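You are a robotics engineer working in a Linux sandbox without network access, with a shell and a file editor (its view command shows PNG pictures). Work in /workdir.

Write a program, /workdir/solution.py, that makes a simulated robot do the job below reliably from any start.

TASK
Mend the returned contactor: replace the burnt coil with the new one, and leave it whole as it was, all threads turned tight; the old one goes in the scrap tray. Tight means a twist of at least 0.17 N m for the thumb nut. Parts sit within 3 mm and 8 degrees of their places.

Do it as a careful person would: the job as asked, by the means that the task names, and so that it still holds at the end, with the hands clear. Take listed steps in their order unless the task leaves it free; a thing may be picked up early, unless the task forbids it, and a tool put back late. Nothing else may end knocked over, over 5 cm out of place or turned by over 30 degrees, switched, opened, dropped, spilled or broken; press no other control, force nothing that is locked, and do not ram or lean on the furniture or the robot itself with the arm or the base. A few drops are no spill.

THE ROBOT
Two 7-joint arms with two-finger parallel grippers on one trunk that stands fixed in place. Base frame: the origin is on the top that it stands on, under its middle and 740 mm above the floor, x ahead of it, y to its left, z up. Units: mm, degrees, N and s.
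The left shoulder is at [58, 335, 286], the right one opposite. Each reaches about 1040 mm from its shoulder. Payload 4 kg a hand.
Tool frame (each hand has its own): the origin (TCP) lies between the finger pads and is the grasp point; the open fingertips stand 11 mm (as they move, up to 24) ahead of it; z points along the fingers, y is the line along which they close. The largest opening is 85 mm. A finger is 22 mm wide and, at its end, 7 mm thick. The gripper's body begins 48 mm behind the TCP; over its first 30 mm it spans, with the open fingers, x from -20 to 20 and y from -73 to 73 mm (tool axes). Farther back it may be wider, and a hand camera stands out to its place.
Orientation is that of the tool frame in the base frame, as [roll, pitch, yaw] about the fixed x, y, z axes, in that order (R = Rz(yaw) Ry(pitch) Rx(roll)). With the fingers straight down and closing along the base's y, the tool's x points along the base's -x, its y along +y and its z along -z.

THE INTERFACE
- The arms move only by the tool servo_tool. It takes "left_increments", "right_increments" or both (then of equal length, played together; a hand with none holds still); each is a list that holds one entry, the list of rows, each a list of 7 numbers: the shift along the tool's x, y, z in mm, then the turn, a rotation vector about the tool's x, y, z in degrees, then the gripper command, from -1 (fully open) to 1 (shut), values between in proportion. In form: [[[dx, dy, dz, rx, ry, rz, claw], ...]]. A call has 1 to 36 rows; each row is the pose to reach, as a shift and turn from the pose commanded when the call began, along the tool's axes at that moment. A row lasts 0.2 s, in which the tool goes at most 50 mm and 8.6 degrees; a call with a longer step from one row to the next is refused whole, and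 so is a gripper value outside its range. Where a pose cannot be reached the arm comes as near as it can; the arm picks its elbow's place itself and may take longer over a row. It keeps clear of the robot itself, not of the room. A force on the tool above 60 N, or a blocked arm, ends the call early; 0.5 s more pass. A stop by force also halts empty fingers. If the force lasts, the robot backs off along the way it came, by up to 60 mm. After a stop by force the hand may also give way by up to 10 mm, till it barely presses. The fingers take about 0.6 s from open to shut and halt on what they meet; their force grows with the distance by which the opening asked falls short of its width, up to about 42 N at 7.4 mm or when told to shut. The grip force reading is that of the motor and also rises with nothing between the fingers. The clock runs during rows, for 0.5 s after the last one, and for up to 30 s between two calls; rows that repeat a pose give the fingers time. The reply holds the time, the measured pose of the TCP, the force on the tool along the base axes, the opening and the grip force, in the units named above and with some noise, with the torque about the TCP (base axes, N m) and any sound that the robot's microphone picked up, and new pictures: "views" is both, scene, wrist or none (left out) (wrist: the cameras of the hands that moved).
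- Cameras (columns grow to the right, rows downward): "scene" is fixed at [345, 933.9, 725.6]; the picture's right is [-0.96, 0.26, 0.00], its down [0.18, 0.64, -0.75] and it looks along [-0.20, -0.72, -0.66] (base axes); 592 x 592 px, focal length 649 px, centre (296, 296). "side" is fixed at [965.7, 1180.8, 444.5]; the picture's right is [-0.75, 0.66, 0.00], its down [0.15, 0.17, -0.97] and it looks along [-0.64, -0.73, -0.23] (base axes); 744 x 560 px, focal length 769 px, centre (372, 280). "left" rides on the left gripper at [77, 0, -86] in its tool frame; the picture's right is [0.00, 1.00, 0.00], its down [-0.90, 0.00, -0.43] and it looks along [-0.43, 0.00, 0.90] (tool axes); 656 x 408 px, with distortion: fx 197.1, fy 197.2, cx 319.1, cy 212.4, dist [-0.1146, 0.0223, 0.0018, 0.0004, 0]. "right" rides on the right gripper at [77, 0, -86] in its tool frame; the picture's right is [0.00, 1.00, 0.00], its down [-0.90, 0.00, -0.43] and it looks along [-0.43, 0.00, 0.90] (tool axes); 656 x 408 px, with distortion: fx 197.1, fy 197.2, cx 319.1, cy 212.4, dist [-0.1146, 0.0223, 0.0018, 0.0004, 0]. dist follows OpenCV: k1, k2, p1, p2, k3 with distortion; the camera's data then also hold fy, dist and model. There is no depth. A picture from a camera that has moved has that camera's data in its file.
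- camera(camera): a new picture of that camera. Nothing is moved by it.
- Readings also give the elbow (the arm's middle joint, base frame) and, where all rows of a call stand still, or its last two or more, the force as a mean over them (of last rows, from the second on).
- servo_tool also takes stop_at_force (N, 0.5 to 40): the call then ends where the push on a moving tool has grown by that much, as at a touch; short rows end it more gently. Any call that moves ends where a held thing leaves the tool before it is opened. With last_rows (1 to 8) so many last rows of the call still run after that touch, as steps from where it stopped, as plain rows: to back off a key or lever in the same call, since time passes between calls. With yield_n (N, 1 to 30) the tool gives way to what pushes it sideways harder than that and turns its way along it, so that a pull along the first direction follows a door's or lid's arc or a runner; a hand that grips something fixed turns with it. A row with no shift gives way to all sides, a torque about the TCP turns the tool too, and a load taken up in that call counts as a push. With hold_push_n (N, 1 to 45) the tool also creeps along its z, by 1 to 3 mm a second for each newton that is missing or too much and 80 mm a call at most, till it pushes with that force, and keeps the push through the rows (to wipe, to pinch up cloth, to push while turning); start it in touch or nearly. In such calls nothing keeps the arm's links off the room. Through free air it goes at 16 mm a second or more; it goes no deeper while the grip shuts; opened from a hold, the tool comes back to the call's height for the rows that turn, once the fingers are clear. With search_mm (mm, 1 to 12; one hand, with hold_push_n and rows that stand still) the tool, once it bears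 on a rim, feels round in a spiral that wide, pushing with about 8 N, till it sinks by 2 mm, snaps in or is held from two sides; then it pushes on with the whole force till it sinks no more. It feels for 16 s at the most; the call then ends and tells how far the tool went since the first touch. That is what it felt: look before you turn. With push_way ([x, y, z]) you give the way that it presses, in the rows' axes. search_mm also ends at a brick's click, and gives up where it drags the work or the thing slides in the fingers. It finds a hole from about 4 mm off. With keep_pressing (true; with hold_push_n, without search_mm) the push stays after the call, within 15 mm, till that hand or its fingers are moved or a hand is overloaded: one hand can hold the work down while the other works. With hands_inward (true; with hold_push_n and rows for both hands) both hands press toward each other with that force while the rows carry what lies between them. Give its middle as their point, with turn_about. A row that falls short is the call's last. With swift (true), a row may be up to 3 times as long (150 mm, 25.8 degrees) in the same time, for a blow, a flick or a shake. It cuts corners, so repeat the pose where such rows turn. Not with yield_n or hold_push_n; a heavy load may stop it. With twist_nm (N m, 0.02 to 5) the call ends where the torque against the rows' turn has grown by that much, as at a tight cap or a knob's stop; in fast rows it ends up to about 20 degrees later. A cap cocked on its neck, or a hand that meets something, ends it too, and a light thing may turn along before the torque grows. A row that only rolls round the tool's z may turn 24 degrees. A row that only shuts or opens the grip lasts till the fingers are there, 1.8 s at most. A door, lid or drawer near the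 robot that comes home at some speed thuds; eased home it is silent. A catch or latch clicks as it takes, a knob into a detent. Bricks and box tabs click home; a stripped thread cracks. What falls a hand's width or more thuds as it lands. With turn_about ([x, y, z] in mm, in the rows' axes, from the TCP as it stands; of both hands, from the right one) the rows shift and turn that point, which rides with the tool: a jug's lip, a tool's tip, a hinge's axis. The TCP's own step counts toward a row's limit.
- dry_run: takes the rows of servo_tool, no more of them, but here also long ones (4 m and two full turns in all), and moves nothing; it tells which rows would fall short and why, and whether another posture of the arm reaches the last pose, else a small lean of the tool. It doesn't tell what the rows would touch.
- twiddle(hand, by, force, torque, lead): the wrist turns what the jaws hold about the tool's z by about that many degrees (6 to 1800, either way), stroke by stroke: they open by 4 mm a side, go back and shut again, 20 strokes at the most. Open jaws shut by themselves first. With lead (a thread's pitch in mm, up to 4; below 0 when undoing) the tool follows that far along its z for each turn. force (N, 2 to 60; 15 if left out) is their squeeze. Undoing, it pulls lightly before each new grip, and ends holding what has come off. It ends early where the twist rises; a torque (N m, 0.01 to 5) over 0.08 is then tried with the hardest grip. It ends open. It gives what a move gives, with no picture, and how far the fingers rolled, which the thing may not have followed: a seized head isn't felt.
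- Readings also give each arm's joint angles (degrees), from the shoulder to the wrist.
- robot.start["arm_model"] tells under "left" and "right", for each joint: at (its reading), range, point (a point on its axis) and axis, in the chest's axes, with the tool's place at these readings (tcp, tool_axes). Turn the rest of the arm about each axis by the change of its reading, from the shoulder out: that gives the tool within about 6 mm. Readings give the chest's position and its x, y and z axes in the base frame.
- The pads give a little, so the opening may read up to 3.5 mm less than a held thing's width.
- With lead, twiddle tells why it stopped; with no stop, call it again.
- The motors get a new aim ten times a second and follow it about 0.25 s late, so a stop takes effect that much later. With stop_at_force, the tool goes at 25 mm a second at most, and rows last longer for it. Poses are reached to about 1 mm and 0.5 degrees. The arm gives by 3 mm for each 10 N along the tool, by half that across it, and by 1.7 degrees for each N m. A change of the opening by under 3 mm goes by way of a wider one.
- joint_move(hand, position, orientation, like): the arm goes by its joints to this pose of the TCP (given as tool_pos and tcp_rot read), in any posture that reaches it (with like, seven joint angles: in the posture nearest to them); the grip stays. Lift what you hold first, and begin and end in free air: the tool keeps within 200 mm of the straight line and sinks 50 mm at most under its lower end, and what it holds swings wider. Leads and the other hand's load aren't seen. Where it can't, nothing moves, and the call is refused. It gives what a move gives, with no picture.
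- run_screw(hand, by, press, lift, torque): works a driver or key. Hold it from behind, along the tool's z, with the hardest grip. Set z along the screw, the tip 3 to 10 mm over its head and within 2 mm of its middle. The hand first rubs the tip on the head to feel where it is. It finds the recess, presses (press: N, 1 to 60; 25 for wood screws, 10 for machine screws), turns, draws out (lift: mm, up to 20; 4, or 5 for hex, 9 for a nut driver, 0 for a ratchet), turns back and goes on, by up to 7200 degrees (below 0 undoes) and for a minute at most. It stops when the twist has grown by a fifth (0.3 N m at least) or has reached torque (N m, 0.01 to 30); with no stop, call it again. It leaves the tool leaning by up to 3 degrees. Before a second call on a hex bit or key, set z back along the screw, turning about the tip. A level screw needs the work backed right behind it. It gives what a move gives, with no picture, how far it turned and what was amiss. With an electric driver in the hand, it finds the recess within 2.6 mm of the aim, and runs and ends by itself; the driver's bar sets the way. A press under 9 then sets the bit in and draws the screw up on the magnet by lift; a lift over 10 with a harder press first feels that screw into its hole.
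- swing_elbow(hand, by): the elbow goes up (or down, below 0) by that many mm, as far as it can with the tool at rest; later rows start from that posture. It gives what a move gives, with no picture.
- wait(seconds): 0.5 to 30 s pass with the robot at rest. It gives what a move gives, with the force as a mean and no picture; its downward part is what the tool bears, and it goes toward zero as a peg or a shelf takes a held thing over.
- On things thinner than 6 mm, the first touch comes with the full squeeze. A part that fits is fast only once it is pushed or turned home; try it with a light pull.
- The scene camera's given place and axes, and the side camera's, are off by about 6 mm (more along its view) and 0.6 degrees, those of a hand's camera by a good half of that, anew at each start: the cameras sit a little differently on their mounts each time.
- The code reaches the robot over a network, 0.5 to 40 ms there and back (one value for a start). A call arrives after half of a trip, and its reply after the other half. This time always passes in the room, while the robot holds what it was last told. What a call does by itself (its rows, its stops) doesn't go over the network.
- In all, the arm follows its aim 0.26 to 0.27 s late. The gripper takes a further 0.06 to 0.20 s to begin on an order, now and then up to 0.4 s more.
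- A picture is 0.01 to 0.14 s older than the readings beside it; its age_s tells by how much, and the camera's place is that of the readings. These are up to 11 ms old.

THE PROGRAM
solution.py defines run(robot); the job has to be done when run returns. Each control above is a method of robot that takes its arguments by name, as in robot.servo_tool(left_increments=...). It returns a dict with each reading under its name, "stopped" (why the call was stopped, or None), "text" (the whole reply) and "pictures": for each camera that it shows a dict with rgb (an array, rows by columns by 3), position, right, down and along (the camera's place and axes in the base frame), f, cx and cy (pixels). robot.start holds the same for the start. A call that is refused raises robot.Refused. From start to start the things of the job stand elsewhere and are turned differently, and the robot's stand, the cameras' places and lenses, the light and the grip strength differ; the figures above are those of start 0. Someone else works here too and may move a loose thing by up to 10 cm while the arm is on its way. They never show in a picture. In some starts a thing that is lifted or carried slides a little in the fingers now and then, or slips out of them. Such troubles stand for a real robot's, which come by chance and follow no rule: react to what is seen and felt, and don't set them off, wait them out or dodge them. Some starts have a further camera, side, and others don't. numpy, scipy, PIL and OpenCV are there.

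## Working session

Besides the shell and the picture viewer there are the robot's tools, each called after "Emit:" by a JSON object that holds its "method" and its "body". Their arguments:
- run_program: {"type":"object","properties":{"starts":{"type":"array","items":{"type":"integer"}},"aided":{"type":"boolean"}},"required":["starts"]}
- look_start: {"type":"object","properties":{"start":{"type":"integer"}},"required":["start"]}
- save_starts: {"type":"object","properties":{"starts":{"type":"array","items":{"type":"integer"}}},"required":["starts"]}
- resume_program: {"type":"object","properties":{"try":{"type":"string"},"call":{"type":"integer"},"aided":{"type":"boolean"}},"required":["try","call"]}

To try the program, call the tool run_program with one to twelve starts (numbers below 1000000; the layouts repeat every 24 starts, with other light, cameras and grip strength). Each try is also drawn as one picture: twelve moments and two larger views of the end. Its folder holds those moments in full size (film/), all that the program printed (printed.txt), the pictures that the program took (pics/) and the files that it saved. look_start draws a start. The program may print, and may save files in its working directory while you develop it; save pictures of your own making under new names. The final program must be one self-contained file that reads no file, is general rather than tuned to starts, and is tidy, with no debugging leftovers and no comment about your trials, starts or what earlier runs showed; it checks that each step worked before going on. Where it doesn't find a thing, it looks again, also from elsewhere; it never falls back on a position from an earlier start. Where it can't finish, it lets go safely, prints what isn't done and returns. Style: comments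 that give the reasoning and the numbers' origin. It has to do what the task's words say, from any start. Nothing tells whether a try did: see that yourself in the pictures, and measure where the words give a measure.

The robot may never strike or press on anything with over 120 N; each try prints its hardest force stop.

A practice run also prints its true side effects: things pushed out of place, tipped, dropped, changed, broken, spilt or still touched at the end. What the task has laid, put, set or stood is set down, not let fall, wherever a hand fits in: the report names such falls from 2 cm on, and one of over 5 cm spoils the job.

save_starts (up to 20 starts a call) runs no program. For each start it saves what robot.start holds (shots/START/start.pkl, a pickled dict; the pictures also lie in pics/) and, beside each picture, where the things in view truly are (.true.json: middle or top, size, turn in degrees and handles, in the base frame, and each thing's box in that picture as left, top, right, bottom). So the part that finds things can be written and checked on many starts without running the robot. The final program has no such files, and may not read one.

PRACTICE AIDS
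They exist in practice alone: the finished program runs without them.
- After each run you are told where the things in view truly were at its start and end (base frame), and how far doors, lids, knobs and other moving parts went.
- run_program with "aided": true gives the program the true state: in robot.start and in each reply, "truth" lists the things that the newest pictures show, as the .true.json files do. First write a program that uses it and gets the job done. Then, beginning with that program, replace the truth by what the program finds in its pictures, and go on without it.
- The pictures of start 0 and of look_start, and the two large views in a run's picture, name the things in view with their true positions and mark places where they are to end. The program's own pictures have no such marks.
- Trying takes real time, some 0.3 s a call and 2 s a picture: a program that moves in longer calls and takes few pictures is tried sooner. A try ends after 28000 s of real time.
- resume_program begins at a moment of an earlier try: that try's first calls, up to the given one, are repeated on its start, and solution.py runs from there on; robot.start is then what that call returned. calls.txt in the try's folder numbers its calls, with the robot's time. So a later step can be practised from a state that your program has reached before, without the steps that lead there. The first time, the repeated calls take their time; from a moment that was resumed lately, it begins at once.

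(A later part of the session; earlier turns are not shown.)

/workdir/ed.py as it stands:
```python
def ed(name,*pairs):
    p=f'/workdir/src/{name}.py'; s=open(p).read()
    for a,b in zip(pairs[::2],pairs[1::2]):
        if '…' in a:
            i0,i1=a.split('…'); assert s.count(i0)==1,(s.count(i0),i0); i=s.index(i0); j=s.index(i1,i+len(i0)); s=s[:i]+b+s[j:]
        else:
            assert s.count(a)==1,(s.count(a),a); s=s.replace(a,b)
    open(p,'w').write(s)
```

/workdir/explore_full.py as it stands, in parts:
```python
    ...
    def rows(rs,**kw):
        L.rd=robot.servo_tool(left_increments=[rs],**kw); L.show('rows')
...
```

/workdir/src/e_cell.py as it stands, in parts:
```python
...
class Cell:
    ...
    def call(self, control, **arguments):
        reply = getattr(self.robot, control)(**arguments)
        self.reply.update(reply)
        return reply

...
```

```bash
cd /workdir && cat src/e_cell.py
```

```text
# ---------------------------------------------------------------------------
# The work cell: where everything is, and how it is found.
# ---------------------------------------------------------------------------

SEEN = 0.5    # the least quality (see Cell.quality) at which a thing counts as recognised


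def resting_attitudes(shape):
    """One rotation for each face of the hull that the shape can lie on, upright first."""
    hull, attitudes = ConvexHull(shape.hull), [np.eye(3)]
    for corners, plane in zip(shape.hull[hull.simplices], hull.equations):
        sides = np.roll(corners, 1, axis=0) - corners
        inside = np.cross(unit(sides), shape.centre - corners) @ plane[:3]
        if min(-inside.min(), inside.max()) < 1 and all(angle_between(-R[2], plane[:3]) > 12 for R in attitudes):
            attitudes.append(swing(plane[:3], -Z))
    return attitudes


class Item(Thing):
    """A thing that can be searched for. symmetry is the turn about z that leaves it looking the same."""

    def __init__(self, name, shape, telltales, symmetry=360):
        super().__init__(name, shape)
        self.telltales, self.symmetry, self.sure = telltales, symmetry, False
        self.faces = self.attitudes = [np.eye(3)]
        self.enough = 0.8 if shape is NUT else SEEN    # any brass patch looks a little like a nut

    def settled(self, R):
        """The rotation in which it comes to rest when let go in R."""
        face = max(self.faces, key=lambda face: face[2] @ R[2])
        return swing(R @ face[2], Z) @ R

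    def headings(self, attitudes, step=15):
        """The attitudes turned every way about the vertical, without those that look alike."""
        return [rot(yaw * Z) @ R for R in attitudes
                for yaw in range(0, self.symmetry if abs(R[2, 2]) > 0.99 else 360, step)]


class Part(Item):
    """A part of the contactor.

    seat: its place in the housing. entry: how far above the seat it meets the first tight spot.
    grip: the TCP in its frame when it is held for fitting, across y.
    pinches: (axis, point) for the lines across which the fingers can hold it."""

    def __init__(self, name, shape, telltales, symmetry, seat, entry, grip, pinches):
        super().__init__(name, shape, telltales, symmetry)
        self.seat, self.entry, self.grip, self.pinches = frame(seat), entry, grip, pinches
        self.fitted = self.seat    # its pose in the housing, or None while it is out
        self.faces = resting_attitudes(shape)
        self.attitudes = self.distinct(self.faces)

    def alike(self, R, other):
        """Whether two attitudes differ only by a turn that the part's symmetry hides."""
        return any(angle_between(rot(turn * Z) @ R[2], other[2]) < 16 for turn in range(0, 360, self.symmetry))

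    def fallen(self, pose):
        """Where it comes to rest when let go with its lowest corner on the ground."""
        corners, R = apply(pose, self.shape.hull), pose[:3, :3]
        return turned(pose, rotvec(self.settled(R) @ R.T), corners[corners[:, 2].argmin()])

    def standard(self, R):
        """Of the rotations that its symmetry hides, always the same one."""
        turns = [R @ rot(turn * Z) for turn in range(0, 360, self.symmetry)]
        return max(turns, key=lambda R: 10 * R[2, 0] + 3 * R[2, 1] + R[0, 0] + 0.3 * R[1, 0])

    def distinct(self, attitudes):
        kept = []
        for R in attitudes:
            if not any(self.alike(R, other) for other in kept):
                kept.append(R)
        return kept


def make_coil(name, shape, telltales):
    return Part(name, shape, telltales, 360, (0, 0, 25), 20, (0, -1.5, 33),
                [(Y, (0, -1.5, 21)), (X, (0, 0, 15.5)), (Z, (0, 0, 15.5))])


def make_nut(side):
    return Part('thumb nut', NUT, {'brass': 1}, 30, (34 * side, 0, 102), 12, (0, 0, 27.5),
                [(Y, (0, 0, 11.5)), (Z, (0, 0, 8.5))])


class Cell:
    def __init__(self, robot):
        self.robot, self.reply = robot, dict(robot.start)
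        self.arms = [Arm(self, 'left'), Arm(self, 'right')]
        self.worker = None    # the arm that works on the contactor
        self.jig, self.housing = Thing('jig', JIG), Thing('housing', HOUSING)
        self.tray = Item('scrap tray', TRAY, {'red': 1}, 180)
        self.board = Item('board', BOARD, {'blue': 1}, 180)
        self.leaflet, self.easel = Thing('leaflet', LEAFLET), Thing('easel', LEAFLET_STAND)
        self.burnt_coil = make_coil('burnt coil', BURNT_COIL, {'brown': 1})
        self.new_coil = make_coil('new coil', NEW_COIL, {'copper': 1, 'yellow': 0.3})
        self.new_coil.fitted = None
        self.armature = Part('armature', ARMATURE, {'red': 1, 'steel': 0.3}, 180, (0, 0, 49), 14, (0, 0, 40),
                             [(Y, (0, 0, 29.5)), (X, (0, 0, 16)), (Z, (0, 0, 21.1))])
        self.head = Part('head', HEAD, {'red': 2, 'brass': 2, 'black': 0.3}, 180, (0, 0, 56), 20, (0, 0, 36),
                         [(Y, (0, 0, 23)), (Z, (0, 0, 23))])
        self.nuts = [make_nut(1), make_nut(-1)]
        self.parts = [*self.nuts, self.head, self.armature, self.burnt_coil, self.new_coil]
        self.overview = []    # the pictures of the first look round
        self.bench = None     # the jig's pose as first found, which tells how the bench stands

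    def call(self, control, **arguments):
        reply = getattr(self.robot, control)(**arguments)
        self.reply.update(reply)
        return reply

    def things_but(self, *skipped):
        """The things whose place is known, without those in a hand."""
        skipped += tuple(arm.held for arm in self.arms)
        things = (self.jig, self.housing, self.tray, self.board, self.leaflet, self.easel, *self.parts)
        return [thing for thing in things if thing.pose is not None and thing not in skipped]

    def fixtures(self):
        return [*STAND, *(arm.column for arm in self.arms)]

    def bounds(self):
        return [] if self.bench is None else [Thing('bounds', BOUNDS, self.bench)]

    def contactor(self):
        return [self.jig, self.housing, *(part for part in self.parts if part.fitted is not None)]

    def assembly(self, *base):
        """The housing with the parts now in it, as one rigid thing."""
        shape = Shape(HOUSING.solids, *base, *(part.shape.at(part.fitted[:3, 3]) for part in self.contactor()[2:]))
        item = Item('contactor', shape, {'yellow': 1, 'brass': 1})
        item.pose = self.housing.pose
        return item

    def place_housing(self, pose):
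        self.housing.pose = pose
        for part in self.contactor()[2:]:
            part.pose = pose @ part.fitted

    def room_view(self, picture):
        robot = [thing for arm in self.arms for thing in (*arm.links(), arm.fingers())]
        return View(picture, Camera(), robot + self.fixtures())

    # -- keeping the arms apart -----------------------------------------------

    def make_way(self, arm, goal):
        """Sends the other arm off if it stands where this one is going."""
        other = arm.other
        tools = np.array(arm.leg(arm.polar(arm.aim), arm.polar(goal), 60, 45))
        tools = np.vstack([tools, shifted(tools, 100 * Z)])
        on_way = arm.spheres(tools, 85), arm.link_spheres(tools)
        ends = [shifted(end, rise * Z) for end in (arm.aim, goal) for rise in (-100, -50, 0, 50)]
        at_ends = arm.spheres(np.array(ends), 85)

        def room(links):
            """At the ends, which may be right beside the other shoulder, and between them."""
            return gaps(*at_ends, links).min(), min(gaps(*spheres, links[2:]).min() for spheres in on_way)

        def cost(links, turn):
            there, between = room(links)
            return 5 * max(0, 35 - there) + max(0, 90 - between) + 0.2 * abs(turn) + 3 * max(0, 20 - at_work(links))

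        def at_work(links):
            """The worker will be back at the contactor before long."""
            if arm is not self.worker:
                return 20
            outward = down(bearing(self.housing.centre - arm.shoulder))
            over = np.array([frame(self.housing.centre + rise * Z, outward) for rise in (30, 70, 110)])
            return gaps(*arm.spheres(over, 85), links).min()

        there, between = room([*other.links(), other.fingers()])
        if there > 30 and between > 30:
            return
        now, things = other.polar(other.aim)[0], self.things_but()
        costs = np.array([cost(links, other.polar(rest)[0] - now) for rest, links in other.rests])
        rests = np.array([rest for rest, _ in other.rests])
        costs[other.clearance(rests, 85, things) < 40] = np.inf
        costs[(rests[:, 0, 3] < 0) & (np.abs(rests[:, 1, 3]) < 250)] += 100    # behind the stand it gets shut in
        staying = cost(other.links(), 0) - 8 if between > 30 else np.inf
        for best in np.argsort(costs)[:4]:
            if costs[best] < staying and other.try_travel(rests[best], right_of_way=False):
                return other.raise_elbow()

    def untangle(self):
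        """For when the arms keep blocking each other. The second may free the first."""
        for arm in self.arms * 2:
            arm.barred.clear()
            arm.unwind()

    # -- looking ----------------------------------------------------------------

    def viewpoints(self, arm, point, height, count):
        """Tool poses from which the arm's camera sees the point from differing sides, and their cost."""
        outward = unit((point - arm.shoulder) * (1, 1, 0))
        options = list(itertools.product(range(0, 360, 30), (0, -70, 70, -140, 140, -250), (0, 45, 100)))
        tools = np.array([frame(point + shift * outward + (height + rise) * Z, down(heading))
                          for heading, shift, rise in options])
        eyes = tools[:, :3, 3] + tools[:, :3, :3] @ arm.lens
        sight = np.einsum('nij,ni->nj', tools[:, :3, :3], unit(point - eyes))
        # The camera looks 25 degrees inward; from 35 on, the fingers come into its picture.
        inward, aside = np.degrees(np.arctan2(-sight[:, 0], sight[:, 2])), np.abs(sight[:, 1])
        good = (inward > -8) & (inward < 33) & (aside < 0.65) & (arm.posture(tools)[3] > 0)
        good[good] = arm.clearance(tools[good], 85, self.things_but()) > 16
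        lines = point + np.linspace(0.05, 1, 12)[:, None] * (eyes - point)[:, None]
        good &= gaps(lines, 0, self.fixtures()) > 8
        # Close to its own column the upper arm tends to flip over.
        cost = (norm(eyes - point) / 6 + angle_between(tools[:, :3, 0], arm.aim[:3, 0]) / 30 + arm.crowding(tools) / 2
                + np.maximum(0, 240 - norm((tools[:, :3, 3] - arm.shoulder)[:, :2])) / 6)
        chosen = []
        while good.any() and len(chosen) < count:
            novelty = np.min([angle_between(eyes - point, eyes[i] - point) for i in chosen] or [0], axis=0)
            chosen.append(np.argmin(np.where(good, cost - np.minimum(novelty, 40), np.inf)))
            good &= norm(eyes - eyes[chosen[-1]]) > 50
        return tools[chosen], cost[chosen].sum() + 100 * (count - len(chosen))

    def look_at(self, point, height, count, arms=None):
        """Pictures of a point from several sides, by the arm that sees it best."""
        arms = arms or [arm for arm in self.arms if arm.held] or self.arms
        offers = [(*self.viewpoints(arm, point, height, count), arm) for arm in arms]
        tools, _, arm = min(offers, key=lambda offer: offer[1] + 60 * (offer[2] is not self.worker))
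        if not arm.held and arm.opening < 85:
            arm.set_fingers(85)
        tools = sorted(tools, key=lambda tool: arm.polar(tool)[5], reverse=bool(arm.polar(arm.aim)[5] > 0))
        views = []
        for tool in tools:
            if arm.try_travel(tool):
                views.append(arm.look())
        return views

    def quality(self, thing, views, others=None):
        edges, colours = agreement(thing, views, self.things_but(thing) if others is None else others)
        return edges + 0.5 * colours

    def bare(self, points):
        """Which of the points showed as bare bench in the first look round."""
        bare = np.zeros(points.shape[:-1], bool)
        for view in self.overview:
            uv, inside = view.project(points[~bare])
            light, red, yellow = np.moveaxis(colour_of(sample(view.tone, uv)), -1, 0)
            hidden = view.trace([], points[~bare])[1] >= 0
            bare[~bare] = inside & ~hidden & (np.abs(light) < 0.4) & (np.hypot(red, yellow) < 0.05)
        return bare

    def supports(self, item, centre, radius):
        """The heights of the surfaces near a point."""
        heights = [0]
        for thing, height in ((self.tray, 4), (self.board, 8), (self.jig, 10)):
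            if thing is not item and thing.pose is not None:
                if thing.shape.distance(apply(inv(thing.pose), centre * (1, 1, 0))) < radius:
                    heights.append(height)
        return heights

    def seats(self, part):
        """The poses of a part in the housing: home, and caught a little above."""
        return [self.housing.pose @ part.seat @ frame(rise * Z) for rise in (0, 6, 12)]

    def overlap(self, thing, others):
        """A penalty for sticking in other things, beyond the fifth that the filled-in hollows of the models explain."""
        points = apply(thing.pose, load_spheres(thing.shape)[:, :3])
        inside = gaps(points[:, None], 0, [other for other in others if other is not self.easel]) < 0
        return 2 * max(0, inside.mean() - 0.2)

    def recognise(self, item, views, centre, radius, others):
        """The best pose of the item near centre, and its quality."""
        trial, shape = Thing(item.name, item.shape), item.shape
        loose = isinstance(item, Part)
        supports = self.supports(item, centre, radius) if loose else [0]

        def refined(pose, spread=FREE if loose else LEVEL):
            trial.pose = pose
            fit(trial, views, others, spread)
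            return self.quality(trial, views, others) - (self.overlap(trial, others) if loose else 0), trial.pose

        def best_of(attitudes, heights, count):
            poses, _ = propose(shape, attitudes, views, others, centre, radius, heights, count)
            return max(map(refined, poses), key=lambda result: result[0])

        results = [best_of(item.headings(item.attitudes), supports, 6 if loose else 2)]
        # Where it was last seen, and its seat, are the likeliest places.
        for guess in [item.pose] * (item.pose is not None) + (self.seats(item) if loose else []):
            if norm((apply(guess, shape.centre) - centre)[:2]) < radius:
                score, pose = refined(guess)
                results.append((score + 0.03, pose))
        if loose and max(score for score, _ in results) < item.enough + 0.2:
            # It may lean on something, or lie askew in the housing.
            tilts = item.distinct([swing(unit(d), Z) for d in itertools.product((-1, -0.4, 0, 0.4, 1), repeat=3)
                                   if max(map(abs, d)) == 1])
            inside = HOUSING.distance(apply(inv(self.housing.pose), centre * (1, 1, 0) + 15 * Z)) < 25
            results.append(best_of(item.headings(tilts, 24), range(0, 110 if inside else 25, 5), 8))
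        score, pose = max(results, key=lambda result: result[0])
        if item is self.new_coil:
            # Only the colours of its terminals and label tell it from the same coil turned over.
            turns = [refined(pose @ turned(np.eye(4), 180 * axis, 15.5 * Z))[1] for axis in (0 * X, X, Y, Z)]
            pose = max(turns, key=lambda turn: np.dot(agreement(Thing('', shape, turn), views, others), (0.3, 1)))

        # A part that seems to lie nearly flat on a known surface most likely does so exactly.
        R = item.settled(pose[:3, :3])
        flat = turned(pose, rotvec(R @ pose[:3, :3].T), apply(pose, shape.centre))
        above = min(apply(flat, shape.hull)[:, 2].min() - np.array(supports), key=abs)
        if loose and angle_between(R[2], pose[2, :3]) < 9 and abs(above) < 4:
            flat_score, flat = refined(shifted(flat, -above * Z), LEVEL)
            if flat_score > score - 0.06:
                pose = flat
        return pose, score

    def examine(self, item, point, others):
        """Has a close look at a place, and takes the item's pose from it if it is there."""
        top = max(item.shape.radius, 40)
        views = self.look_at(point, top + 35, 3 if isinstance(item, Part) else 2)
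        if not views:
            return False
        pose, score = self.recognise(item, views, point, 35, others)
        if score > item.enough:
            # Of the poses that look alike, the one nearest to the last known is the likeliest.
            last = pose if item.pose is None else item.pose
            item.pose = max((pose @ frame(R=rot(turn * Z)) for turn in range(0, 360, item.symmetry)),
                            key=lambda pose: np.trace(pose[:3, :3].T @ last[:3, :3]))
            item.sure = True
        return score > item.enough

    def candidates(self, item, views, others, centre, radius, wanted=lambda place: True):
        """Poses in which wide pictures seem to show the item, the likeliest first, with scores."""
        shape, found = item.shape, []
        height = 90 if item.name == 'contactor' and self.head.fitted is not None else 15
        size = min(shape.radius, 45 if height > 15 else 90)
        places = seeds(item.telltales, size, height, views, others, centre, radius)
        for seed in [place for place in places if self.on_bench(place) and wanted(place)][:8]:
            poses, score = propose(shape, item.headings(item.attitudes, 20), views, others, seed,
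                                   max(25, 0.6 * shape.radius), [0], 1)
            found.append((score, poses[0]))
        return sorted(found, key=lambda candidate: -candidate[0])

    def search(self, item, others=None):
        """Finds an item: where it was last seen, then in widening circles round that place."""
        others = self.things_but(item) if others is None else others
        origin = (self.housing if item.pose is None else item).centre * (1, 1, 0)
        rings = [(0, 0)] + [(d, turn) for d in (240, 450, 700) for turn in (180, 0, 270, 60, 120, 225, 315)]
        examined = np.zeros((0, 2))

        def fresh(point):
            """A place gets a second chance, as other sides may be open to view by then."""
            return (norm(examined - point[:2]) < 40).sum() < 2

        for distance, turn in rings:
            place = origin + self.bench[:3, :3] @ rot(turn * Z) @ (distance * X)
            place += np.clip(-self.from_edge(place), 0, 100) * self.bench[:3, 1]    # back over the edge, if near
            views = self.look_at(place, 220, 2) if self.on_bench(place) else []
            if distance == 0:
                views.append(self.room_view(self.robot.camera(camera='scene')['pictures']['scene']))
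            found = self.candidates(item, views, others, place, 400, fresh) if views else []
            points = [apply(pose, item.shape.centre) for score, pose in found[:3] if score > 0.25 * max(found[0][0], 1)]
            if isinstance(item, Part) and distance == 0 and norm(origin - self.housing.centre * (1, 1, 0)) < 200:
                points.insert(min(1, len(points)), self.housing.centre + 10 * Z)    # it may have fallen back in
            for point in points:
                if fresh(point):
                    examined = np.vstack([examined, point[:2]])
                    if self.examine(item, point, others):
                        return
        raise Stuck(f'the {item.name} is nowhere to be seen')

    def from_edge(self, points):
        """How far inside the bench's front edge: the jig faces it from about 235 mm, as the pictures show."""
        return apply(inv(self.bench), points)[..., 1] + 235

    def on_bench(self, point):
        """Whether a point is worth a look: inside the bounds, and not far beyond the edge."""
        if self.bench is None:
            return True
        along, back, _ = apply(inv(self.bench), point)
        return -750 < along < 1050 and back < 500 and self.from_edge(point) > -20

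    def on_jig(self, part, margin=0):
        return JIG.distance(apply(inv(self.jig.pose), part.centre * (1, 1, 0) + 5 * Z)) < margin

    def locate(self, part):
        """Makes sure of a part's pose, and of whether it sits in the housing."""
        part.fitted, others = None, self.things_but(part)
        # It may last have been seen in the air.
        place = np.minimum(part.centre, (np.inf, np.inf, part.seat[2, 3] + 25 if self.on_jig(part) else 10))
        if not self.examine(part, place, others):
            self.search(part)
        local = inv(self.housing.pose) @ part.pose
        off = local[:3, 3] - part.seat[:3, 3]
        if norm(off[:2]) < 3 and -3 < off[2] < 9 and tilt_of(local) < 6:
            part.fitted = local

    def neighbours(self, part):
        """The part, and the loose ones that lie within reach of the fingers that take it."""
        return [part] + [other for other in self.parts if other is not part and other.fitted is None
                         and other.pose is not None and norm(other.centre - part.centre) < 130]

    def confirm(self, item, views):
        """Corrects the pose of a thing that should be about where it was. Returns how far it was off."""
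        before, others = item.pose, self.things_but(item)
        fit(item, views, others, LEVEL)
        moved = norm(apply(before, item.shape.centre) - item.centre)
        if self.quality(item, views, others) < SEEN or moved > 8:
            item.pose, item.sure = before, False
            raise Mishap(f'the {item.name} is not where it was')
        return moved

    def track_contactor(self, views):
        """The jig is loose on the bench and the housing has play in it, so both are measured anew."""
        others = self.things_but(*self.contactor())
        whole = self.assembly(JIG.solids)
        fit(whole, views, others, LEVEL, (8, 5, 3))
        if self.quality(whole, views, others) < 0.8 * SEEN:
            whole.pose = self.housing.pose
            self.search(whole, others)
            self.jig.pose = whole.pose
            self.place_housing(whole.pose)
            raise Mishap('the contactor has been moved')
        self.jig.pose = whole.pose
        self.place_housing(whole.pose)
        top = self.assembly()
        fit(top, views, [self.jig, *others], (1, 1, 0.01, 0.01, 0.01, 1), (3, 2, 2))
        self.place_housing(top.pose)
        fit(self.jig, views, self.things_but(self.jig), LEVEL, (2, 2))

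    # -- the first look round -----------------------------------------------------

    def survey(self):
        """Finds the contactor and what stands round it, and calibrates the hand cameras."""
        views = self.overview
        views += [self.room_view(picture) for name, picture in self.robot.start['pictures'].items()
                  if name in ('scene', 'side')]
        whole = self.assembly(JIG.solids)
        # 370 mm is above everything on the bench. The second round looks from other bearings.
        for turn in (0, -40, 40):
            for arm in self.arms:
                start = arm.polar(arm.aim)
                for roll in np.array([110, 0, -110]) * np.copysign(1, start[5]):
                    tool = arm.from_polar([start[0] + turn * (1 + (turn > 0)), 370, 370, 0, 0, roll])
                    if arm.try_travel(tool, right_of_way=False):
                        views.append(arm.look())
                        # The pads are in every picture, and tell where the camera sits on the hand.
                        bare = copy.copy(views[-1])
                        bare.near = []
                        fit(Thing('pads', PADS, arm.pose), [bare], [], FIXED, (10, 6, 3, 2), calibrate=0.05)
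            found = self.candidates(whole, views, [], np.array([250.0, 100, 0]), 700)
            if found and found[0][0] > 2:
                break
        else:
            raise Stuck('the contactor is nowhere to be seen')
        whole.pose = found[0][1]
        fit(whole, views, [], LEVEL)
        self.bench = self.jig.pose = whole.pose
        self.place_housing(whole.pose)

        above = np.array([self.housing.pose @ frame((x, 0, z), down(0)) for x in (-34, 34) for z in (58, 200)])
        self.worker = max(self.arms, key=lambda arm: -np.abs(norm(above[:, :2, 3] - arm.shoulder[:2]) - 480).max())
        self.find_surroundings()
        views += self.look_at(self.housing.centre, 270, 3, [self.worker])
        self.find_surroundings()

        close = self.look_at(self.housing.centre + 30 * Z, 75, 4, [self.worker])
        whole, others = self.assembly(JIG.solids), self.things_but(*self.contactor())
        fit(whole, close, others, LEVEL, (8, 5, 3))
        self.place_housing(whole.pose)
        self.jig.pose = whole.pose
        for _ in range(2):
            self.track_contactor(close)
            top = self.assembly()
            fit(top, close, [self.jig, *others], LEVEL, (3, 2), calibrate=0.5)
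            self.place_housing(top.pose)
            fit(self.jig, close, self.things_but(self.jig), LEVEL, (3, 2), calibrate=0.5)
        views += close
        for part in self.contactor()[2:]:
            part.sure = True

    def find_surroundings(self):
        """The leaflet, the tray, the board and the new coil, as far as the wide pictures show them."""
        views, middle = self.overview, self.housing.centre
        others, options = self.things_but(self.leaflet, self.easel), []
        for seed in seeds({'brass': 1}, 60, 58, views, others, middle, 520)[:5]:
            attitudes = [rot(yaw * Z) @ LEAFLET_LEAN for yaw in range(0, 360, 15)]
            # The panel's lower edge is 24 mm up the sheet.
            poses, _ = propose(LEAFLET_PANEL, attitudes, views, others, seed, 70, [24 * LEAFLET_LEAN[2, 1]], 1)
            trial = Thing('leaflet', LEAFLET, poses[0])
            fit(trial, views, others, LEVEL, (6, 4, 2))
            options.append((self.quality(trial, views, others), trial.pose))
        score, pose = max(options, key=lambda option: option[0], default=(0, None))
        if score > 0.6 * SEEN:
            self.leaflet.pose, self.easel.pose = pose, pose @ frame(R=LEAFLET_LEAN.T)
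        for item in (self.tray, self.board, self.new_coil):
            others = self.things_but(item)
            found = self.candidates(item, views, others, middle, 620)
            item.pose = found[0][1] if found and found[0][0] > 1 else None
            if item.pose is not None and item is not self.new_coil:
                turns = []
                for turn in (0, 90):    # the board is nearly square
                    item.pose = turned(found[0][1], turn * Z, apply(found[0][1], item.shape.centre))
                    fit(item, views, others, LEVEL)
                    turns.append((self.quality(item, views, others), item.pose))
                item.pose = max(turns, key=lambda option: option[0])[1]
```

```bash
cd /workdir && grep -c REFUSED runs/0[234]*/log.txt | grep -v ':0' | head; grep -h REFUSED runs/0[34]*/log.txt | cut -c1-220 | head; echo; grep -l Traceback runs/0[234]*/log.txt; cat src/x_drop.py; cat build.py
```

```text
runs/038_start66/log.txt:2
 959.9    72c REFUSED joint_move it found no way there; nothing moved {'hand': 'left', 'position': [242.7, 615.2, 379.9], 'orientation': [-179.8, 0.4, -23.0], 'like': [-57.4, 3.4, 0.0, 89.6, 0.0, 87.0, 80.4]}
 960.9    72c REFUSED joint_move it found no way there; nothing moved {'hand': 'left', 'position': [242.7, 615.4, 379.7], 'orientation': [-179.8, 0.4, -23.0], 'like': [-57.0, 3.4, 0.0, 89.7, 0.0, 86.9, 80.0]}

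runs/021_start3/log.txt
runs/029_start21/log.txt
_send = Arm.send
_D = dict(left=int(DEV.get('drops', 3)), rng=None)
def _dsend(self, rows, **options):
    if _D['rng'] is None:
        _D['rng'] = np.random.default_rng(int(abs(np.asarray(self.cell.robot.start['pictures']['scene']['rgb'], float).sum())) + int(DEV.get('seed', 0)))
    rng = _D['rng']
    only = DEV.get('only')
    if (self.held and not options and _D['left'] and norm(np.array(rows[-1][:3], float)) > 15 and (not only or self.held.name.split()[-1] in only.split(','))
            and rng.random() < float(DEV.get('p', 0.08))):
        _D['left'] -= 1
        k = int(rng.integers(1, min(len(rows), 28) + 1))
        rows = [list(r) for r in rows[:k + 1]]
        shut = rows[-1][6]
        rows[-1][6] = min(85, shut + SQUEEZE + 12)
        rows += [rows[-1]] * 3 + [rows[-1][:6] + [shut]] * 3
        _log('PRINT FORCED DROP', self.held.name, 'from', (self.aim @ frame(rows[-1][:3]))[:3, 3])
    return _send(self, rows, **options)
Arm.send = _dsend
import sys
parts=['a_head','b_models','c_vision','d_arm','e_cell','f_job']
src=''.join(open(f'/workdir/src/{p}.py').read() for p in parts)
if len(sys.argv)>1 and sys.argv[1]=='dev':
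    src+='\n\nDEV='+repr(dict(a.split('=',1) for a in sys.argv[2:]))+'\n'+open('/workdir/src/z_dev.py').read()
compile(src,'solution.py','exec')
open('/workdir/solution.py','w').write(src)
print(len(src.splitlines()),'lines')
```

```bash
cd /workdir && python3 - <<'E'
from ed import ed
ed('d_arm', """        self.aim, self.opening = tools[-1], rows[-1, 6]
        rows[:, 6] = np.clip(1 - 2 * rows[:, 6] / 85, -1, 1)
        reply = self.cell.call('servo_tool', **{f'{self.name}_increments': [rows.tolist()]}, **options)
""", """        increments = np.c_[rows[:, :6], np.clip(1 - 2 * rows[:, 6] / 85, -1, 1)]
        reply = self.cell.call('servo_tool', **{f'{self.name}_increments': [increments.tolist()]}, **options)
        self.aim, self.opening = tools[-1], rows[-1, 6]
""")
ed('d_arm', '''"""One servo call. Returns why it stopped early, or None."""''', '''"""One servo call, its rows ending in the opening in mm. Returns why it stopped early, or None."""''')
ed('f_job', """            except Mishap as mishap:
                trouble = mishap
""", """            except (Mishap, self.cell.robot.Refused) as mishap:
                trouble = mishap
""")
E
OMP_NUM_THREADS=1 python3 mock.py 1,4 0.2 2 | cut -c1-150; python3 build.py dev limit=5000
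```

```text
1 left ok lifts 17 drops 4 nudges 0 t 743 cpu 24 tight 25.1 other 4 strokes [216.0, 216.0] {} edge [185, 195, 157, 235, 235] len 3711 rows 263 mean h 
4 right ok lifts 18 drops 5 nudges 0 t 803 cpu 25 tight -3.0 other 29 strokes [216.0, 168.0] {} edge [185, 235, 235, 196, 235] len 3728 rows 254 mean 
2534 lines
```

Emit:
{"method": "run_program", "body": {"starts": [600,602,603,605,606,608,610,611,613,614,616,618], "aided": true}}

```text
start 600: the program ran to its end; ended at 885 s after 392 calls; force stops 0; side effects: none; picture: runs/041_start600/film.png
truly, at the start (base frame, mm): new coil middle [68.0, -102.0, 22.0], turned 25.0 degrees; contact head middle [110.0, 175.0, 79.0], turned 90.0 degrees; thumb nut middle [110.0, 141.0, 110.0], turned 90.0 degrees; thumb nut middle [110.0, 209.0, 110.0], turned 90.0 degrees; burnt coil middle [112.0, 175.0, 42.0], turned 90.0 degrees; scrap tray top [191.0, 510.0, 4.0], turned 127.0 degrees; magnet housing middle [110.0, 175.0, 62.0], turned 90.0 degrees; repair jig middle [110.0, 175.0, 9.0], turned 90.0 degrees; spare coil kit board middle [145.0, -133.0, 4.0], turned 85.0 degrees; scrap tray middle [191.0, 510.0, 15.0], turned 127.0 degrees
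truly, at the end (base frame, mm): new coil middle [111.0, 174.0, 42.0], turned 89.0 degrees; contact head middle [110.0, 175.0, 79.0], turned 89.0 degrees; thumb nut middle [110.0, 141.0, 110.0], turned 122.0 degrees; thumb nut middle [110.0, 209.0, 110.0], turned 55.0 degrees; burnt coil middle [201.0, 495.0, 21.0], turned -88.0 degrees; scrap tray top [191.0, 510.0, 4.0], turned 127.0 degrees; magnet housing middle [110.0, 175.0, 62.0], turned 89.0 degrees; repair jig middle [110.0, 175.0, 9.0], turned 90.0 degrees; coil change leaflet middle [-119.0, 270.0, 133.0], turned 89.0 degrees; spare coil kit board middle [145.0, -133.0, 4.0], turned 85.0 degrees; yellow box middle [-50.0, 655.0, 8.0], turned 91.0 degrees; scrap tray middle [191.0, 510.0, 15.0], turned 127.0 degrees
The contactor is mended.

start 602: the program ran to its end; ended at 1002 s after 441 calls; force stops 0; side effects: none; picture: runs/041_start602/film.png
truly, at the start (base frame, mm): new coil middle [153.0, -420.0, 21.0], turned 103.0 degrees; contact head middle [60.0, -175.0, 79.0], turned 90.0 degrees; thumb nut middle [60.0, -209.0, 110.0], turned 90.0 degrees; thumb nut middle [60.0, -141.0, 110.0], turned 90.0 degrees; burnt coil middle [61.0, -175.0, 42.0], turned 90.0 degrees; scrap tray top [51.0, 156.0, 4.0], turned 65.0 degrees; spare coil kit board middle [137.0, -503.0, 4.0], turned 108.0 degrees
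truly, at the end (base frame, mm): new coil middle [62.0, -174.0, 42.0], turned 90.0 degrees; contact head middle [60.0, -174.0, 79.0], turned 90.0 degrees; thumb nut middle [60.0, -208.0, 110.0], turned -133.0 degrees; thumb nut middle [60.0, -140.0, 110.0], turned -52.0 degrees; burnt coil middle [53.0, 152.0, 21.0], turned 121.0 degrees; scrap tray top [51.0, 156.0, 4.0], turned 65.0 degrees; magnet housing middle [60.0, -174.0, 62.0], turned 90.0 degrees; repair jig middle [60.0, -175.0, 9.0], turned 90.0 degrees; coil change leaflet middle [-226.0, -208.0, 133.0], turned 105.0 degrees; spare coil kit board middle [137.0, -503.0, 4.0], turned 108.0 degrees; scrap tray middle [51.0, 156.0, 15.0], turned 65.0 degrees
The contactor is mended.

start 603: the program ran to its end; ended at 971 s after 458 calls; force stops 0; side effects: none; picture: runs/041_start603/film.png
truly, at the start (base frame, mm): new coil middle [526.0, 711.0, 21.0], turned -151.0 degrees; contact head middle [364.0, 378.0, 79.0], turned -135.0 degrees; thumb nut middle [388.0, 402.0, 110.0], turned -135.0 degrees; thumb nut middle [340.0, 354.0, 110.0], turned -135.0 degrees; burnt coil middle [363.0, 379.0, 42.0], turned -135.0 degrees; scrap tray top [125.0, 140.0, 4.0], turned -124.0 degrees; magnet housing middle [364.0, 378.0, 62.0], turned -135.0 degrees; repair jig middle [364.0, 378.0, 9.0], turned -135.0 degrees; coil change leaflet middle [569.0, 181.0, 133.0], turned -124.0 degrees; spare coil kit board middle [558.0, 629.0, 4.0], turned -171.0 degrees; yellow box middle [138.0, -74.0, 8.0], turned -134.0 degrees; scrap tray middle [125.0, 140.0, 15.0], turned -124.0 degrees
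truly, at the end (base frame, mm): new coil middle [362.0, 379.0, 42.0], turned -136.0 degrees; contact head middle [364.0, 377.0, 79.0], turned -136.0 degrees; thumb nut middle [388.0, 402.0, 110.0], turned -35.0 degrees; thumb nut middle [340.0, 354.0, 110.0], turned -131.0 degrees; burnt coil middle [125.0, 136.0, 21.0], turned 105.0 degrees; scrap tray top [125.0, 140.0, 4.0], turned -124.0 degrees; magnet housing middle [364.0, 378.0, 62.0], turned -136.0 degrees; repair jig middle [364.0, 378.0, 9.0], turned -135.0 degrees; coil change leaflet middle [569.0, 181.0, 133.0], turned -124.0 degrees; spare coil kit board middle [558.0, 629.0, 4.0], turned -171.0 degrees; scrap tray middle [125.0, 140.0, 15.0], turned -124.0 degrees
Trying again: the head slipped out of the fingers.
Trying again: the thumb nut is not where it was.
Trying again: the thumb nut slipped out of the fingers.
The contactor is mended.

start 605: the program ran to its end; ended at 1103 s after 497 calls; force stops 0; side effects: none; picture: runs/041_start605/film.png
truly, at the start (base frame, mm): new coil middle [210.0, -444.0, 17.0], turned 90.0 degrees; contact head middle [60.0, -175.0, 79.0], turned 90.0 degrees; thumb nut middle [60.0, -209.0, 110.0], turned 90.0 degrees; thumb nut middle [60.0, -141.0, 110.0], turned 90.0 degrees; burnt coil middle [62.0, -175.0, 42.0], turned 90.0 degrees; scrap tray top [134.0, 86.0, 4.0], turned 97.0 degrees
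truly, at the end (base frame, mm): new coil middle [62.0, -176.0, 42.0], turned 89.0 degrees; contact head middle [60.0, -176.0, 79.0], turned 89.0 degrees; thumb nut middle [60.0, -209.0, 110.0], turned 56.0 degrees; thumb nut middle [61.0, -141.0, 110.0], turned -48.0 degrees; burnt coil middle [135.0, 86.0, 21.0], turned -30.0 degrees; scrap tray top [134.0, 86.0, 4.0], turned 97.0 degrees; magnet housing middle [60.0, -175.0, 62.0], turned 89.0 degrees; repair jig middle [60.0, -175.0, 9.0], turned 90.0 degrees; coil change leaflet middle [-193.0, -302.0, 133.0], turned 102.0 degrees; scrap tray middle [134.0, 86.0, 15.0], turned 97.0 degrees; spare coil kit board middle [81.0, -517.0, 4.0], turned 125.0 degrees; mailer front wall middle [-22.0, -175.0, -168.0], turned to 0.0 degrees (shut 90.0, open 0.0); mailer left front ear middle [-23.0, -298.0, -168.0], turned to -0.0 degrees (shut 90.0, open 0.0); mailer right front ear middle [-23.0, -52.0, -168.0], turned to -0.0 degrees (shut 90.0, open 0.0)
truly, parts that move: mailer right front ear turns from 90 (shut) to 0 (open) degrees: -0 at the start, -0 to -0 on the way, -0 at the end; mailer front wall turns from 90 (shut) to 0 (open) degrees: 0 at the start, 0 to 0 on the way, 0 at the end; mailer left front ear turns from 90 (shut) to 0 (open) degrees: -0 at the start, -0 to -0 on the way, -0 at the end
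Trying again: the left arm fell short of a pose.
Trying again: the left arm fell short of a pose.
Trying again: the left arm fell short of a pose.
The contactor is mended.

start 606: the program ran to its end; ended at 873 s after 405 calls; force stops 0; side effects: none; picture: runs/041_start606/film.png
truly, at the start (base frame, mm): new coil middle [525.0, 639.0, 25.0], turned 106.0 degrees; contact head middle [364.0, 378.0, 79.0], turned -135.0 degrees; thumb nut middle [388.0, 402.0, 110.0], turned -135.0 degrees; thumb nut middle [340.0, 354.0, 110.0], turned -135.0 degrees; burnt coil middle [363.0, 379.0, 42.0], turned -135.0 degrees; scrap tray top [104.0, 146.0, 4.0], turned -148.0 degrees; magnet housing middle [364.0, 378.0, 62.0], turned -135.0 degrees; repair jig middle [364.0, 378.0, 9.0], turned -135.0 degrees; yellow box middle [138.0, -74.0, 8.0], turned -134.0 degrees; coil change leaflet middle [612.0, 288.0, 133.0], turned -136.0 degrees; spare coil kit board middle [549.0, 608.0, 4.0], turned -168.0 degrees; scrap tray middle [104.0, 146.0, 15.0], turned -148.0 degrees
truly, at the end (base frame, mm): new coil middle [362.0, 379.0, 42.0], turned -136.0 degrees; contact head middle [364.0, 378.0, 79.0], turned -136.0 degrees; thumb nut middle [388.0, 402.0, 110.0], turned 119.0 degrees; thumb nut middle [340.0, 355.0, 110.0], turned 128.0 degrees; burnt coil middle [106.0, 143.0, 21.0], turned 108.0 degrees; scrap tray top [104.0, 146.0, 4.0], turned -148.0 degrees; magnet housing middle [364.0, 378.0, 62.0], turned -136.0 degrees; repair jig middle [364.0, 378.0, 9.0], turned -135.0 degrees; coil change leaflet middle [612.0, 288.0, 133.0], turned -136.0 degrees; spare coil kit board middle [549.0, 608.0, 4.0], turned -168.0 degrees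; yellow box middle [138.0, -74.0, 8.0], turned -134.0 degrees; scrap tray middle [104.0, 146.0, 15.0], turned -148.0 degrees
Trying again: the head slipped out of the fingers.
The contactor is mended.

start 608: the program ran to its end; ended at 923 s after 414 calls; force stops 0; side effects: none; picture: runs/041_start608/film.png
truly, at the start (base frame, mm): new coil middle [182.0, 346.0, 17.0], turned -173.0 degrees; contact head middle [140.0, 175.0, 79.0], turned -90.0 degrees; thumb nut middle [140.0, 209.0, 110.0], turned -90.0 degrees; thumb nut middle [140.0, 141.0, 110.0], turned -90.0 degrees; burnt coil middle [138.0, 175.0, 42.0], turned -90.0 degrees; scrap tray top [94.0, -188.0, 4.0], turned -97.0 degrees; coil change leaflet middle [369.0, 202.0, 133.0], turned -100.0 degrees; magnet housing middle [140.0, 175.0, 62.0], turned -90.0 degrees; repair jig middle [140.0, 175.0, 9.0], turned -90.0 degrees
truly, at the end (base frame, mm): new coil middle [138.0, 175.0, 42.0], turned -90.0 degrees; contact head middle [140.0, 174.0, 79.0], turned -90.0 degrees; thumb nut middle [140.0, 209.0, 110.0], turned 121.0 degrees; thumb nut middle [140.0, 141.0, 110.0], turned 123.0 degrees; burnt coil middle [99.0, -182.0, 21.0], turned -119.0 degrees; scrap tray top [94.0, -188.0, 4.0], turned -97.0 degrees; magnet housing middle [140.0, 175.0, 62.0], turned -90.0 degrees; repair jig middle [140.0, 175.0, 9.0], turned -90.0 degrees; coil change leaflet middle [369.0, 202.0, 133.0], turned -100.0 degrees; spare coil kit board middle [88.0, 453.0, 4.0], turned -90.0 degrees
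Trying again: the head slipped out of the fingers.
The contactor is mended.

start 610: the program ran to its end; ended at 964 s after 427 calls; force stops 0; side effects: none; picture: runs/041_start610/film.png
truly, at the start (base frame, mm): new coil middle [197.0, 318.0, 17.0], turned 80.0 degrees; contact head middle [140.0, 175.0, 79.0], turned -90.0 degrees; thumb nut middle [140.0, 209.0, 110.0], turned -90.0 degrees; thumb nut middle [140.0, 141.0, 110.0], turned -90.0 degrees; burnt coil middle [138.0, 175.0, 42.0], turned -90.0 degrees; scrap tray top [58.0, -149.0, 4.0], turned -92.0 degrees; coil change leaflet middle [442.0, 132.0, 133.0], turned -85.0 degrees; magnet housing middle [140.0, 175.0, 62.0], turned -90.0 degrees; repair jig middle [140.0, 175.0, 9.0], turned -90.0 degrees; yellow box middle [300.0, -305.0, 8.0], turned -89.0 degrees
truly, at the end (base frame, mm): new coil middle [138.0, 176.0, 42.0], turned -91.0 degrees; contact head middle [140.0, 176.0, 79.0], turned -91.0 degrees; thumb nut middle [140.0, 209.0, 110.0], turned 141.0 degrees; thumb nut middle [139.0, 141.0, 110.0], turned -177.0 degrees; burnt coil middle [61.0, -131.0, 21.0], turned -119.0 degrees; scrap tray top [58.0, -149.0, 4.0], turned -92.0 degrees; magnet housing middle [140.0, 175.0, 62.0], turned -91.0 degrees; repair jig middle [140.0, 175.0, 9.0], turned -90.0 degrees; coil change leaflet middle [442.0, 132.0, 133.0], turned -85.0 degrees; spare coil kit board middle [108.0, 465.0, 4.0], turned -74.0 degrees; scrap tray middle [58.0, -149.0, 15.0], turned -92.0 degrees
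Trying again: the new coil is not where it was.
The contactor is mended.

start 611: the program ran to its end; ended at 859 s after 379 calls; force stops 0; side effects: none; picture: runs/041_start611/film.png
truly, at the start (base frame, mm): new coil middle [453.0, 435.0, 17.0], turned -6.0 degrees; contact head middle [294.0, 378.0, 79.0], turned -135.0 degrees; thumb nut middle [318.0, 402.0, 110.0], turned -135.0 degrees; thumb nut middle [269.0, 354.0, 110.0], turned -135.0 degrees; burnt coil middle [292.0, 379.0, 42.0], turned -135.0 degrees; scrap tray top [94.0, 170.0, 4.0], turned -141.0 degrees; coil change leaflet middle [522.0, 176.0, 133.0], turned -122.0 degrees; magnet housing middle [294.0, 378.0, 62.0], turned -135.0 degrees; repair jig middle [294.0, 378.0, 9.0], turned -135.0 degrees; spare coil kit board middle [434.0, 621.0, 4.0], turned -147.0 degrees; yellow box middle [67.0, -74.0, 8.0], turned -134.0 degrees; scrap tray middle [94.0, 170.0, 15.0], turned -141.0 degrees
truly, at the end (base frame, mm): new coil middle [292.0, 380.0, 42.0], turned -135.0 degrees; contact head middle [294.0, 379.0, 79.0], turned -135.0 degrees; thumb nut middle [317.0, 403.0, 110.0], turned 171.0 degrees; thumb nut middle [269.0, 355.0, 110.0], turned 57.0 degrees; burnt coil middle [93.0, 141.0, 21.0], turned 104.0 degrees; scrap tray top [94.0, 170.0, 4.0], turned -141.0 degrees; magnet housing middle [293.0, 379.0, 62.0], turned -135.0 degrees; repair jig middle [293.0, 378.0, 9.0], turned -135.0 degrees; coil change leaflet middle [522.0, 176.0, 133.0], turned -122.0 degrees; spare coil kit board middle [434.0, 621.0, 4.0], turned -147.0 degrees; scrap tray middle [94.0, 170.0, 15.0], turned -141.0 degrees; yellow box middle [67.0, -74.0, 8.0], turned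 -134.0 degrees
The contactor is mended.

start 613: the program ran to its end; ended at 913 s after 410 calls; force stops 0; side effects: none; picture: runs/041_start613/film.png
truly, at the start (base frame, mm): new coil middle [155.0, 465.0, 25.0], turned -54.0 degrees; contact head middle [140.0, 175.0, 79.0], turned -90.0 degrees; thumb nut middle [140.0, 209.0, 110.0], turned -90.0 degrees; thumb nut middle [140.0, 141.0, 110.0], turned -90.0 degrees; burnt coil middle [138.0, 175.0, 42.0], turned -90.0 degrees; scrap tray top [73.0, -166.0, 4.0], turned -105.0 degrees; coil change leaflet middle [438.0, 132.0, 133.0], turned -76.0 degrees; magnet housing middle [140.0, 175.0, 62.0], turned -90.0 degrees; spare coil kit board middle [118.0, 481.0, 4.0], turned -96.0 degrees; repair jig middle [140.0, 175.0, 9.0], turned -90.0 degrees
truly, at the end (base frame, mm): new coil middle [138.0, 174.0, 42.0], turned -90.0 degrees; contact head middle [140.0, 175.0, 79.0], turned -90.0 degrees; thumb nut middle [140.0, 209.0, 110.0], turned 146.0 degrees; thumb nut middle [140.0, 141.0, 110.0], turned -135.0 degrees; burnt coil middle [77.0, -161.0, 21.0], turned -121.0 degrees; scrap tray top [73.0, -166.0, 4.0], turned -105.0 degrees; magnet housing middle [140.0, 175.0, 62.0], turned -90.0 degrees; repair jig middle [140.0, 175.0, 9.0], turned -90.0 degrees; coil change leaflet middle [438.0, 132.0, 133.0], turned -76.0 degrees; spare coil kit board middle [118.0, 481.0, 4.0], turned -96.0 degrees; scrap tray middle [73.0, -166.0, 15.0], turned -105.0 degrees
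The contactor is mended.

start 614: the program ran to its end; ended at 904 s after 408 calls; force stops 0; side effects: none; picture: runs/041_start614/film.png
truly, at the start (base frame, mm): new coil middle [53.0, -121.0, 23.0], turned 75.0 degrees; contact head middle [110.0, 175.0, 79.0], turned 90.0 degrees; thumb nut middle [110.0, 141.0, 110.0], turned 90.0 degrees; thumb nut middle [110.0, 209.0, 110.0], turned 90.0 degrees; burnt coil middle [112.0, 175.0, 42.0], turned 90.0 degrees; scrap tray top [188.0, 475.0, 4.0], turned 58.0 degrees; magnet housing middle [110.0, 175.0, 62.0], turned 90.0 degrees; spare coil kit board middle [128.0, -124.0, 4.0], turned 75.0 degrees; repair jig middle [110.0, 175.0, 9.0], turned 90.0 degrees; scrap tray middle [188.0, 475.0, 15.0], turned 58.0 degrees
truly, at the end (base frame, mm): new coil middle [111.0, 175.0, 42.0], turned 88.0 degrees; contact head middle [110.0, 175.0, 79.0], turned 89.0 degrees; thumb nut middle [110.0, 141.0, 110.0], turned -24.0 degrees; thumb nut middle [110.0, 209.0, 110.0], turned -59.0 degrees; burnt coil middle [176.0, 466.0, 21.0], turned -57.0 degrees; scrap tray top [188.0, 475.0, 4.0], turned 58.0 degrees; magnet housing middle [110.0, 175.0, 62.0], turned 89.0 degrees; repair jig middle [110.0, 175.0, 9.0], turned 90.0 degrees; coil change leaflet middle [-191.0, 136.0, 133.0], turned 86.0 degrees; spare coil kit board middle [128.0, -124.0, 4.0], turned 75.0 degrees; yellow box middle [-50.0, 655.0, 8.0], turned 91.0 degrees; scrap tray middle [188.0, 475.0, 15.0], turned 58.0 degrees
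The contactor is mended.

start 616: the program ran to its end; ended at 968 s after 438 calls; force stops 0; side effects: none; picture: runs/041_start616/film.png
truly, at the start (base frame, mm): new coil middle [221.0, 403.0, 17.0], turned 37.0 degrees; contact head middle [140.0, 175.0, 79.0], turned -90.0 degrees; thumb nut middle [140.0, 209.0, 110.0], turned -90.0 degrees; thumb nut middle [140.0, 141.0, 110.0], turned -90.0 degrees; burnt coil middle [138.0, 175.0, 42.0], turned -90.0 degrees; scrap tray top [70.0, -148.0, 4.0], turned -107.0 degrees; coil change leaflet middle [397.0, 96.0, 133.0], turned -78.0 degrees; magnet housing middle [140.0, 175.0, 62.0], turned -90.0 degrees; repair jig middle [140.0, 175.0, 9.0], turned -90.0 degrees
truly, at the end (base frame, mm): new coil middle [139.0, 175.0, 42.0], turned -91.0 degrees; contact head middle [140.0, 174.0, 79.0], turned -91.0 degrees; thumb nut middle [140.0, 208.0, 110.0], turned 139.0 degrees; thumb nut middle [139.0, 140.0, 110.0], turned 157.0 degrees; burnt coil middle [78.0, -130.0, 21.0], turned -121.0 degrees; scrap tray top [70.0, -148.0, 4.0], turned -107.0 degrees; magnet housing middle [140.0, 174.0, 62.0], turned -91.0 degrees; repair jig middle [140.0, 175.0, 9.0], turned -90.0 degrees; coil change leaflet middle [397.0, 96.0, 133.0], turned -78.0 degrees; spare coil kit board middle [65.0, 466.0, 4.0], turned -96.0 degrees; scrap tray middle [70.0, -148.0, 15.0], turned -107.0 degrees
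Trying again: the new coil slipped out of the fingers.
The contactor is mended.

start 618: the program ran to its end; ended at 1183 s after 494 calls; force stops 0; side effects: none; picture: runs/041_start618/film.png
truly, at the start (base frame, mm): new coil middle [87.0, -91.0, 25.0], turned 64.0 degrees; contact head middle [10.0, 175.0, 79.0], turned 90.0 degrees; thumb nut middle [10.0, 141.0, 110.0], turned 90.0 degrees; thumb nut middle [10.0, 209.0, 110.0], turned 90.0 degrees; burnt coil middle [12.0, 175.0, 42.0], turned 90.0 degrees; scrap tray top [40.0, 490.0, 4.0], turned 96.0 degrees
truly, at the end (base frame, mm): new coil middle [12.0, 175.0, 42.0], turned 90.0 degrees; sprung armature middle [11.0, 175.0, 70.0], turned -90.0 degrees; contact head middle [10.0, 175.0, 79.0], turned 90.0 degrees; thumb nut middle [10.0, 141.0, 110.0], turned -66.0 degrees; thumb nut middle [10.0, 209.0, 110.0], turned -52.0 degrees; burnt coil middle [39.0, 504.0, 21.0], turned 179.0 degrees; scrap tray top [40.0, 490.0, 4.0], turned 96.0 degrees; magnet housing middle [10.0, 175.0, 62.0], turned 90.0 degrees; repair jig middle [10.0, 175.0, 9.0], turned 90.0 degrees; coil change leaflet middle [-261.0, 281.0, 133.0], turned 86.0 degrees; spare coil kit board middle [57.0, -141.0, 4.0], turned 116.0 degrees; scrap tray middle [40.0, 490.0, 15.0], turned 96.0 degrees
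Trying again: the armature is not where it was.
The contactor is mended.
```

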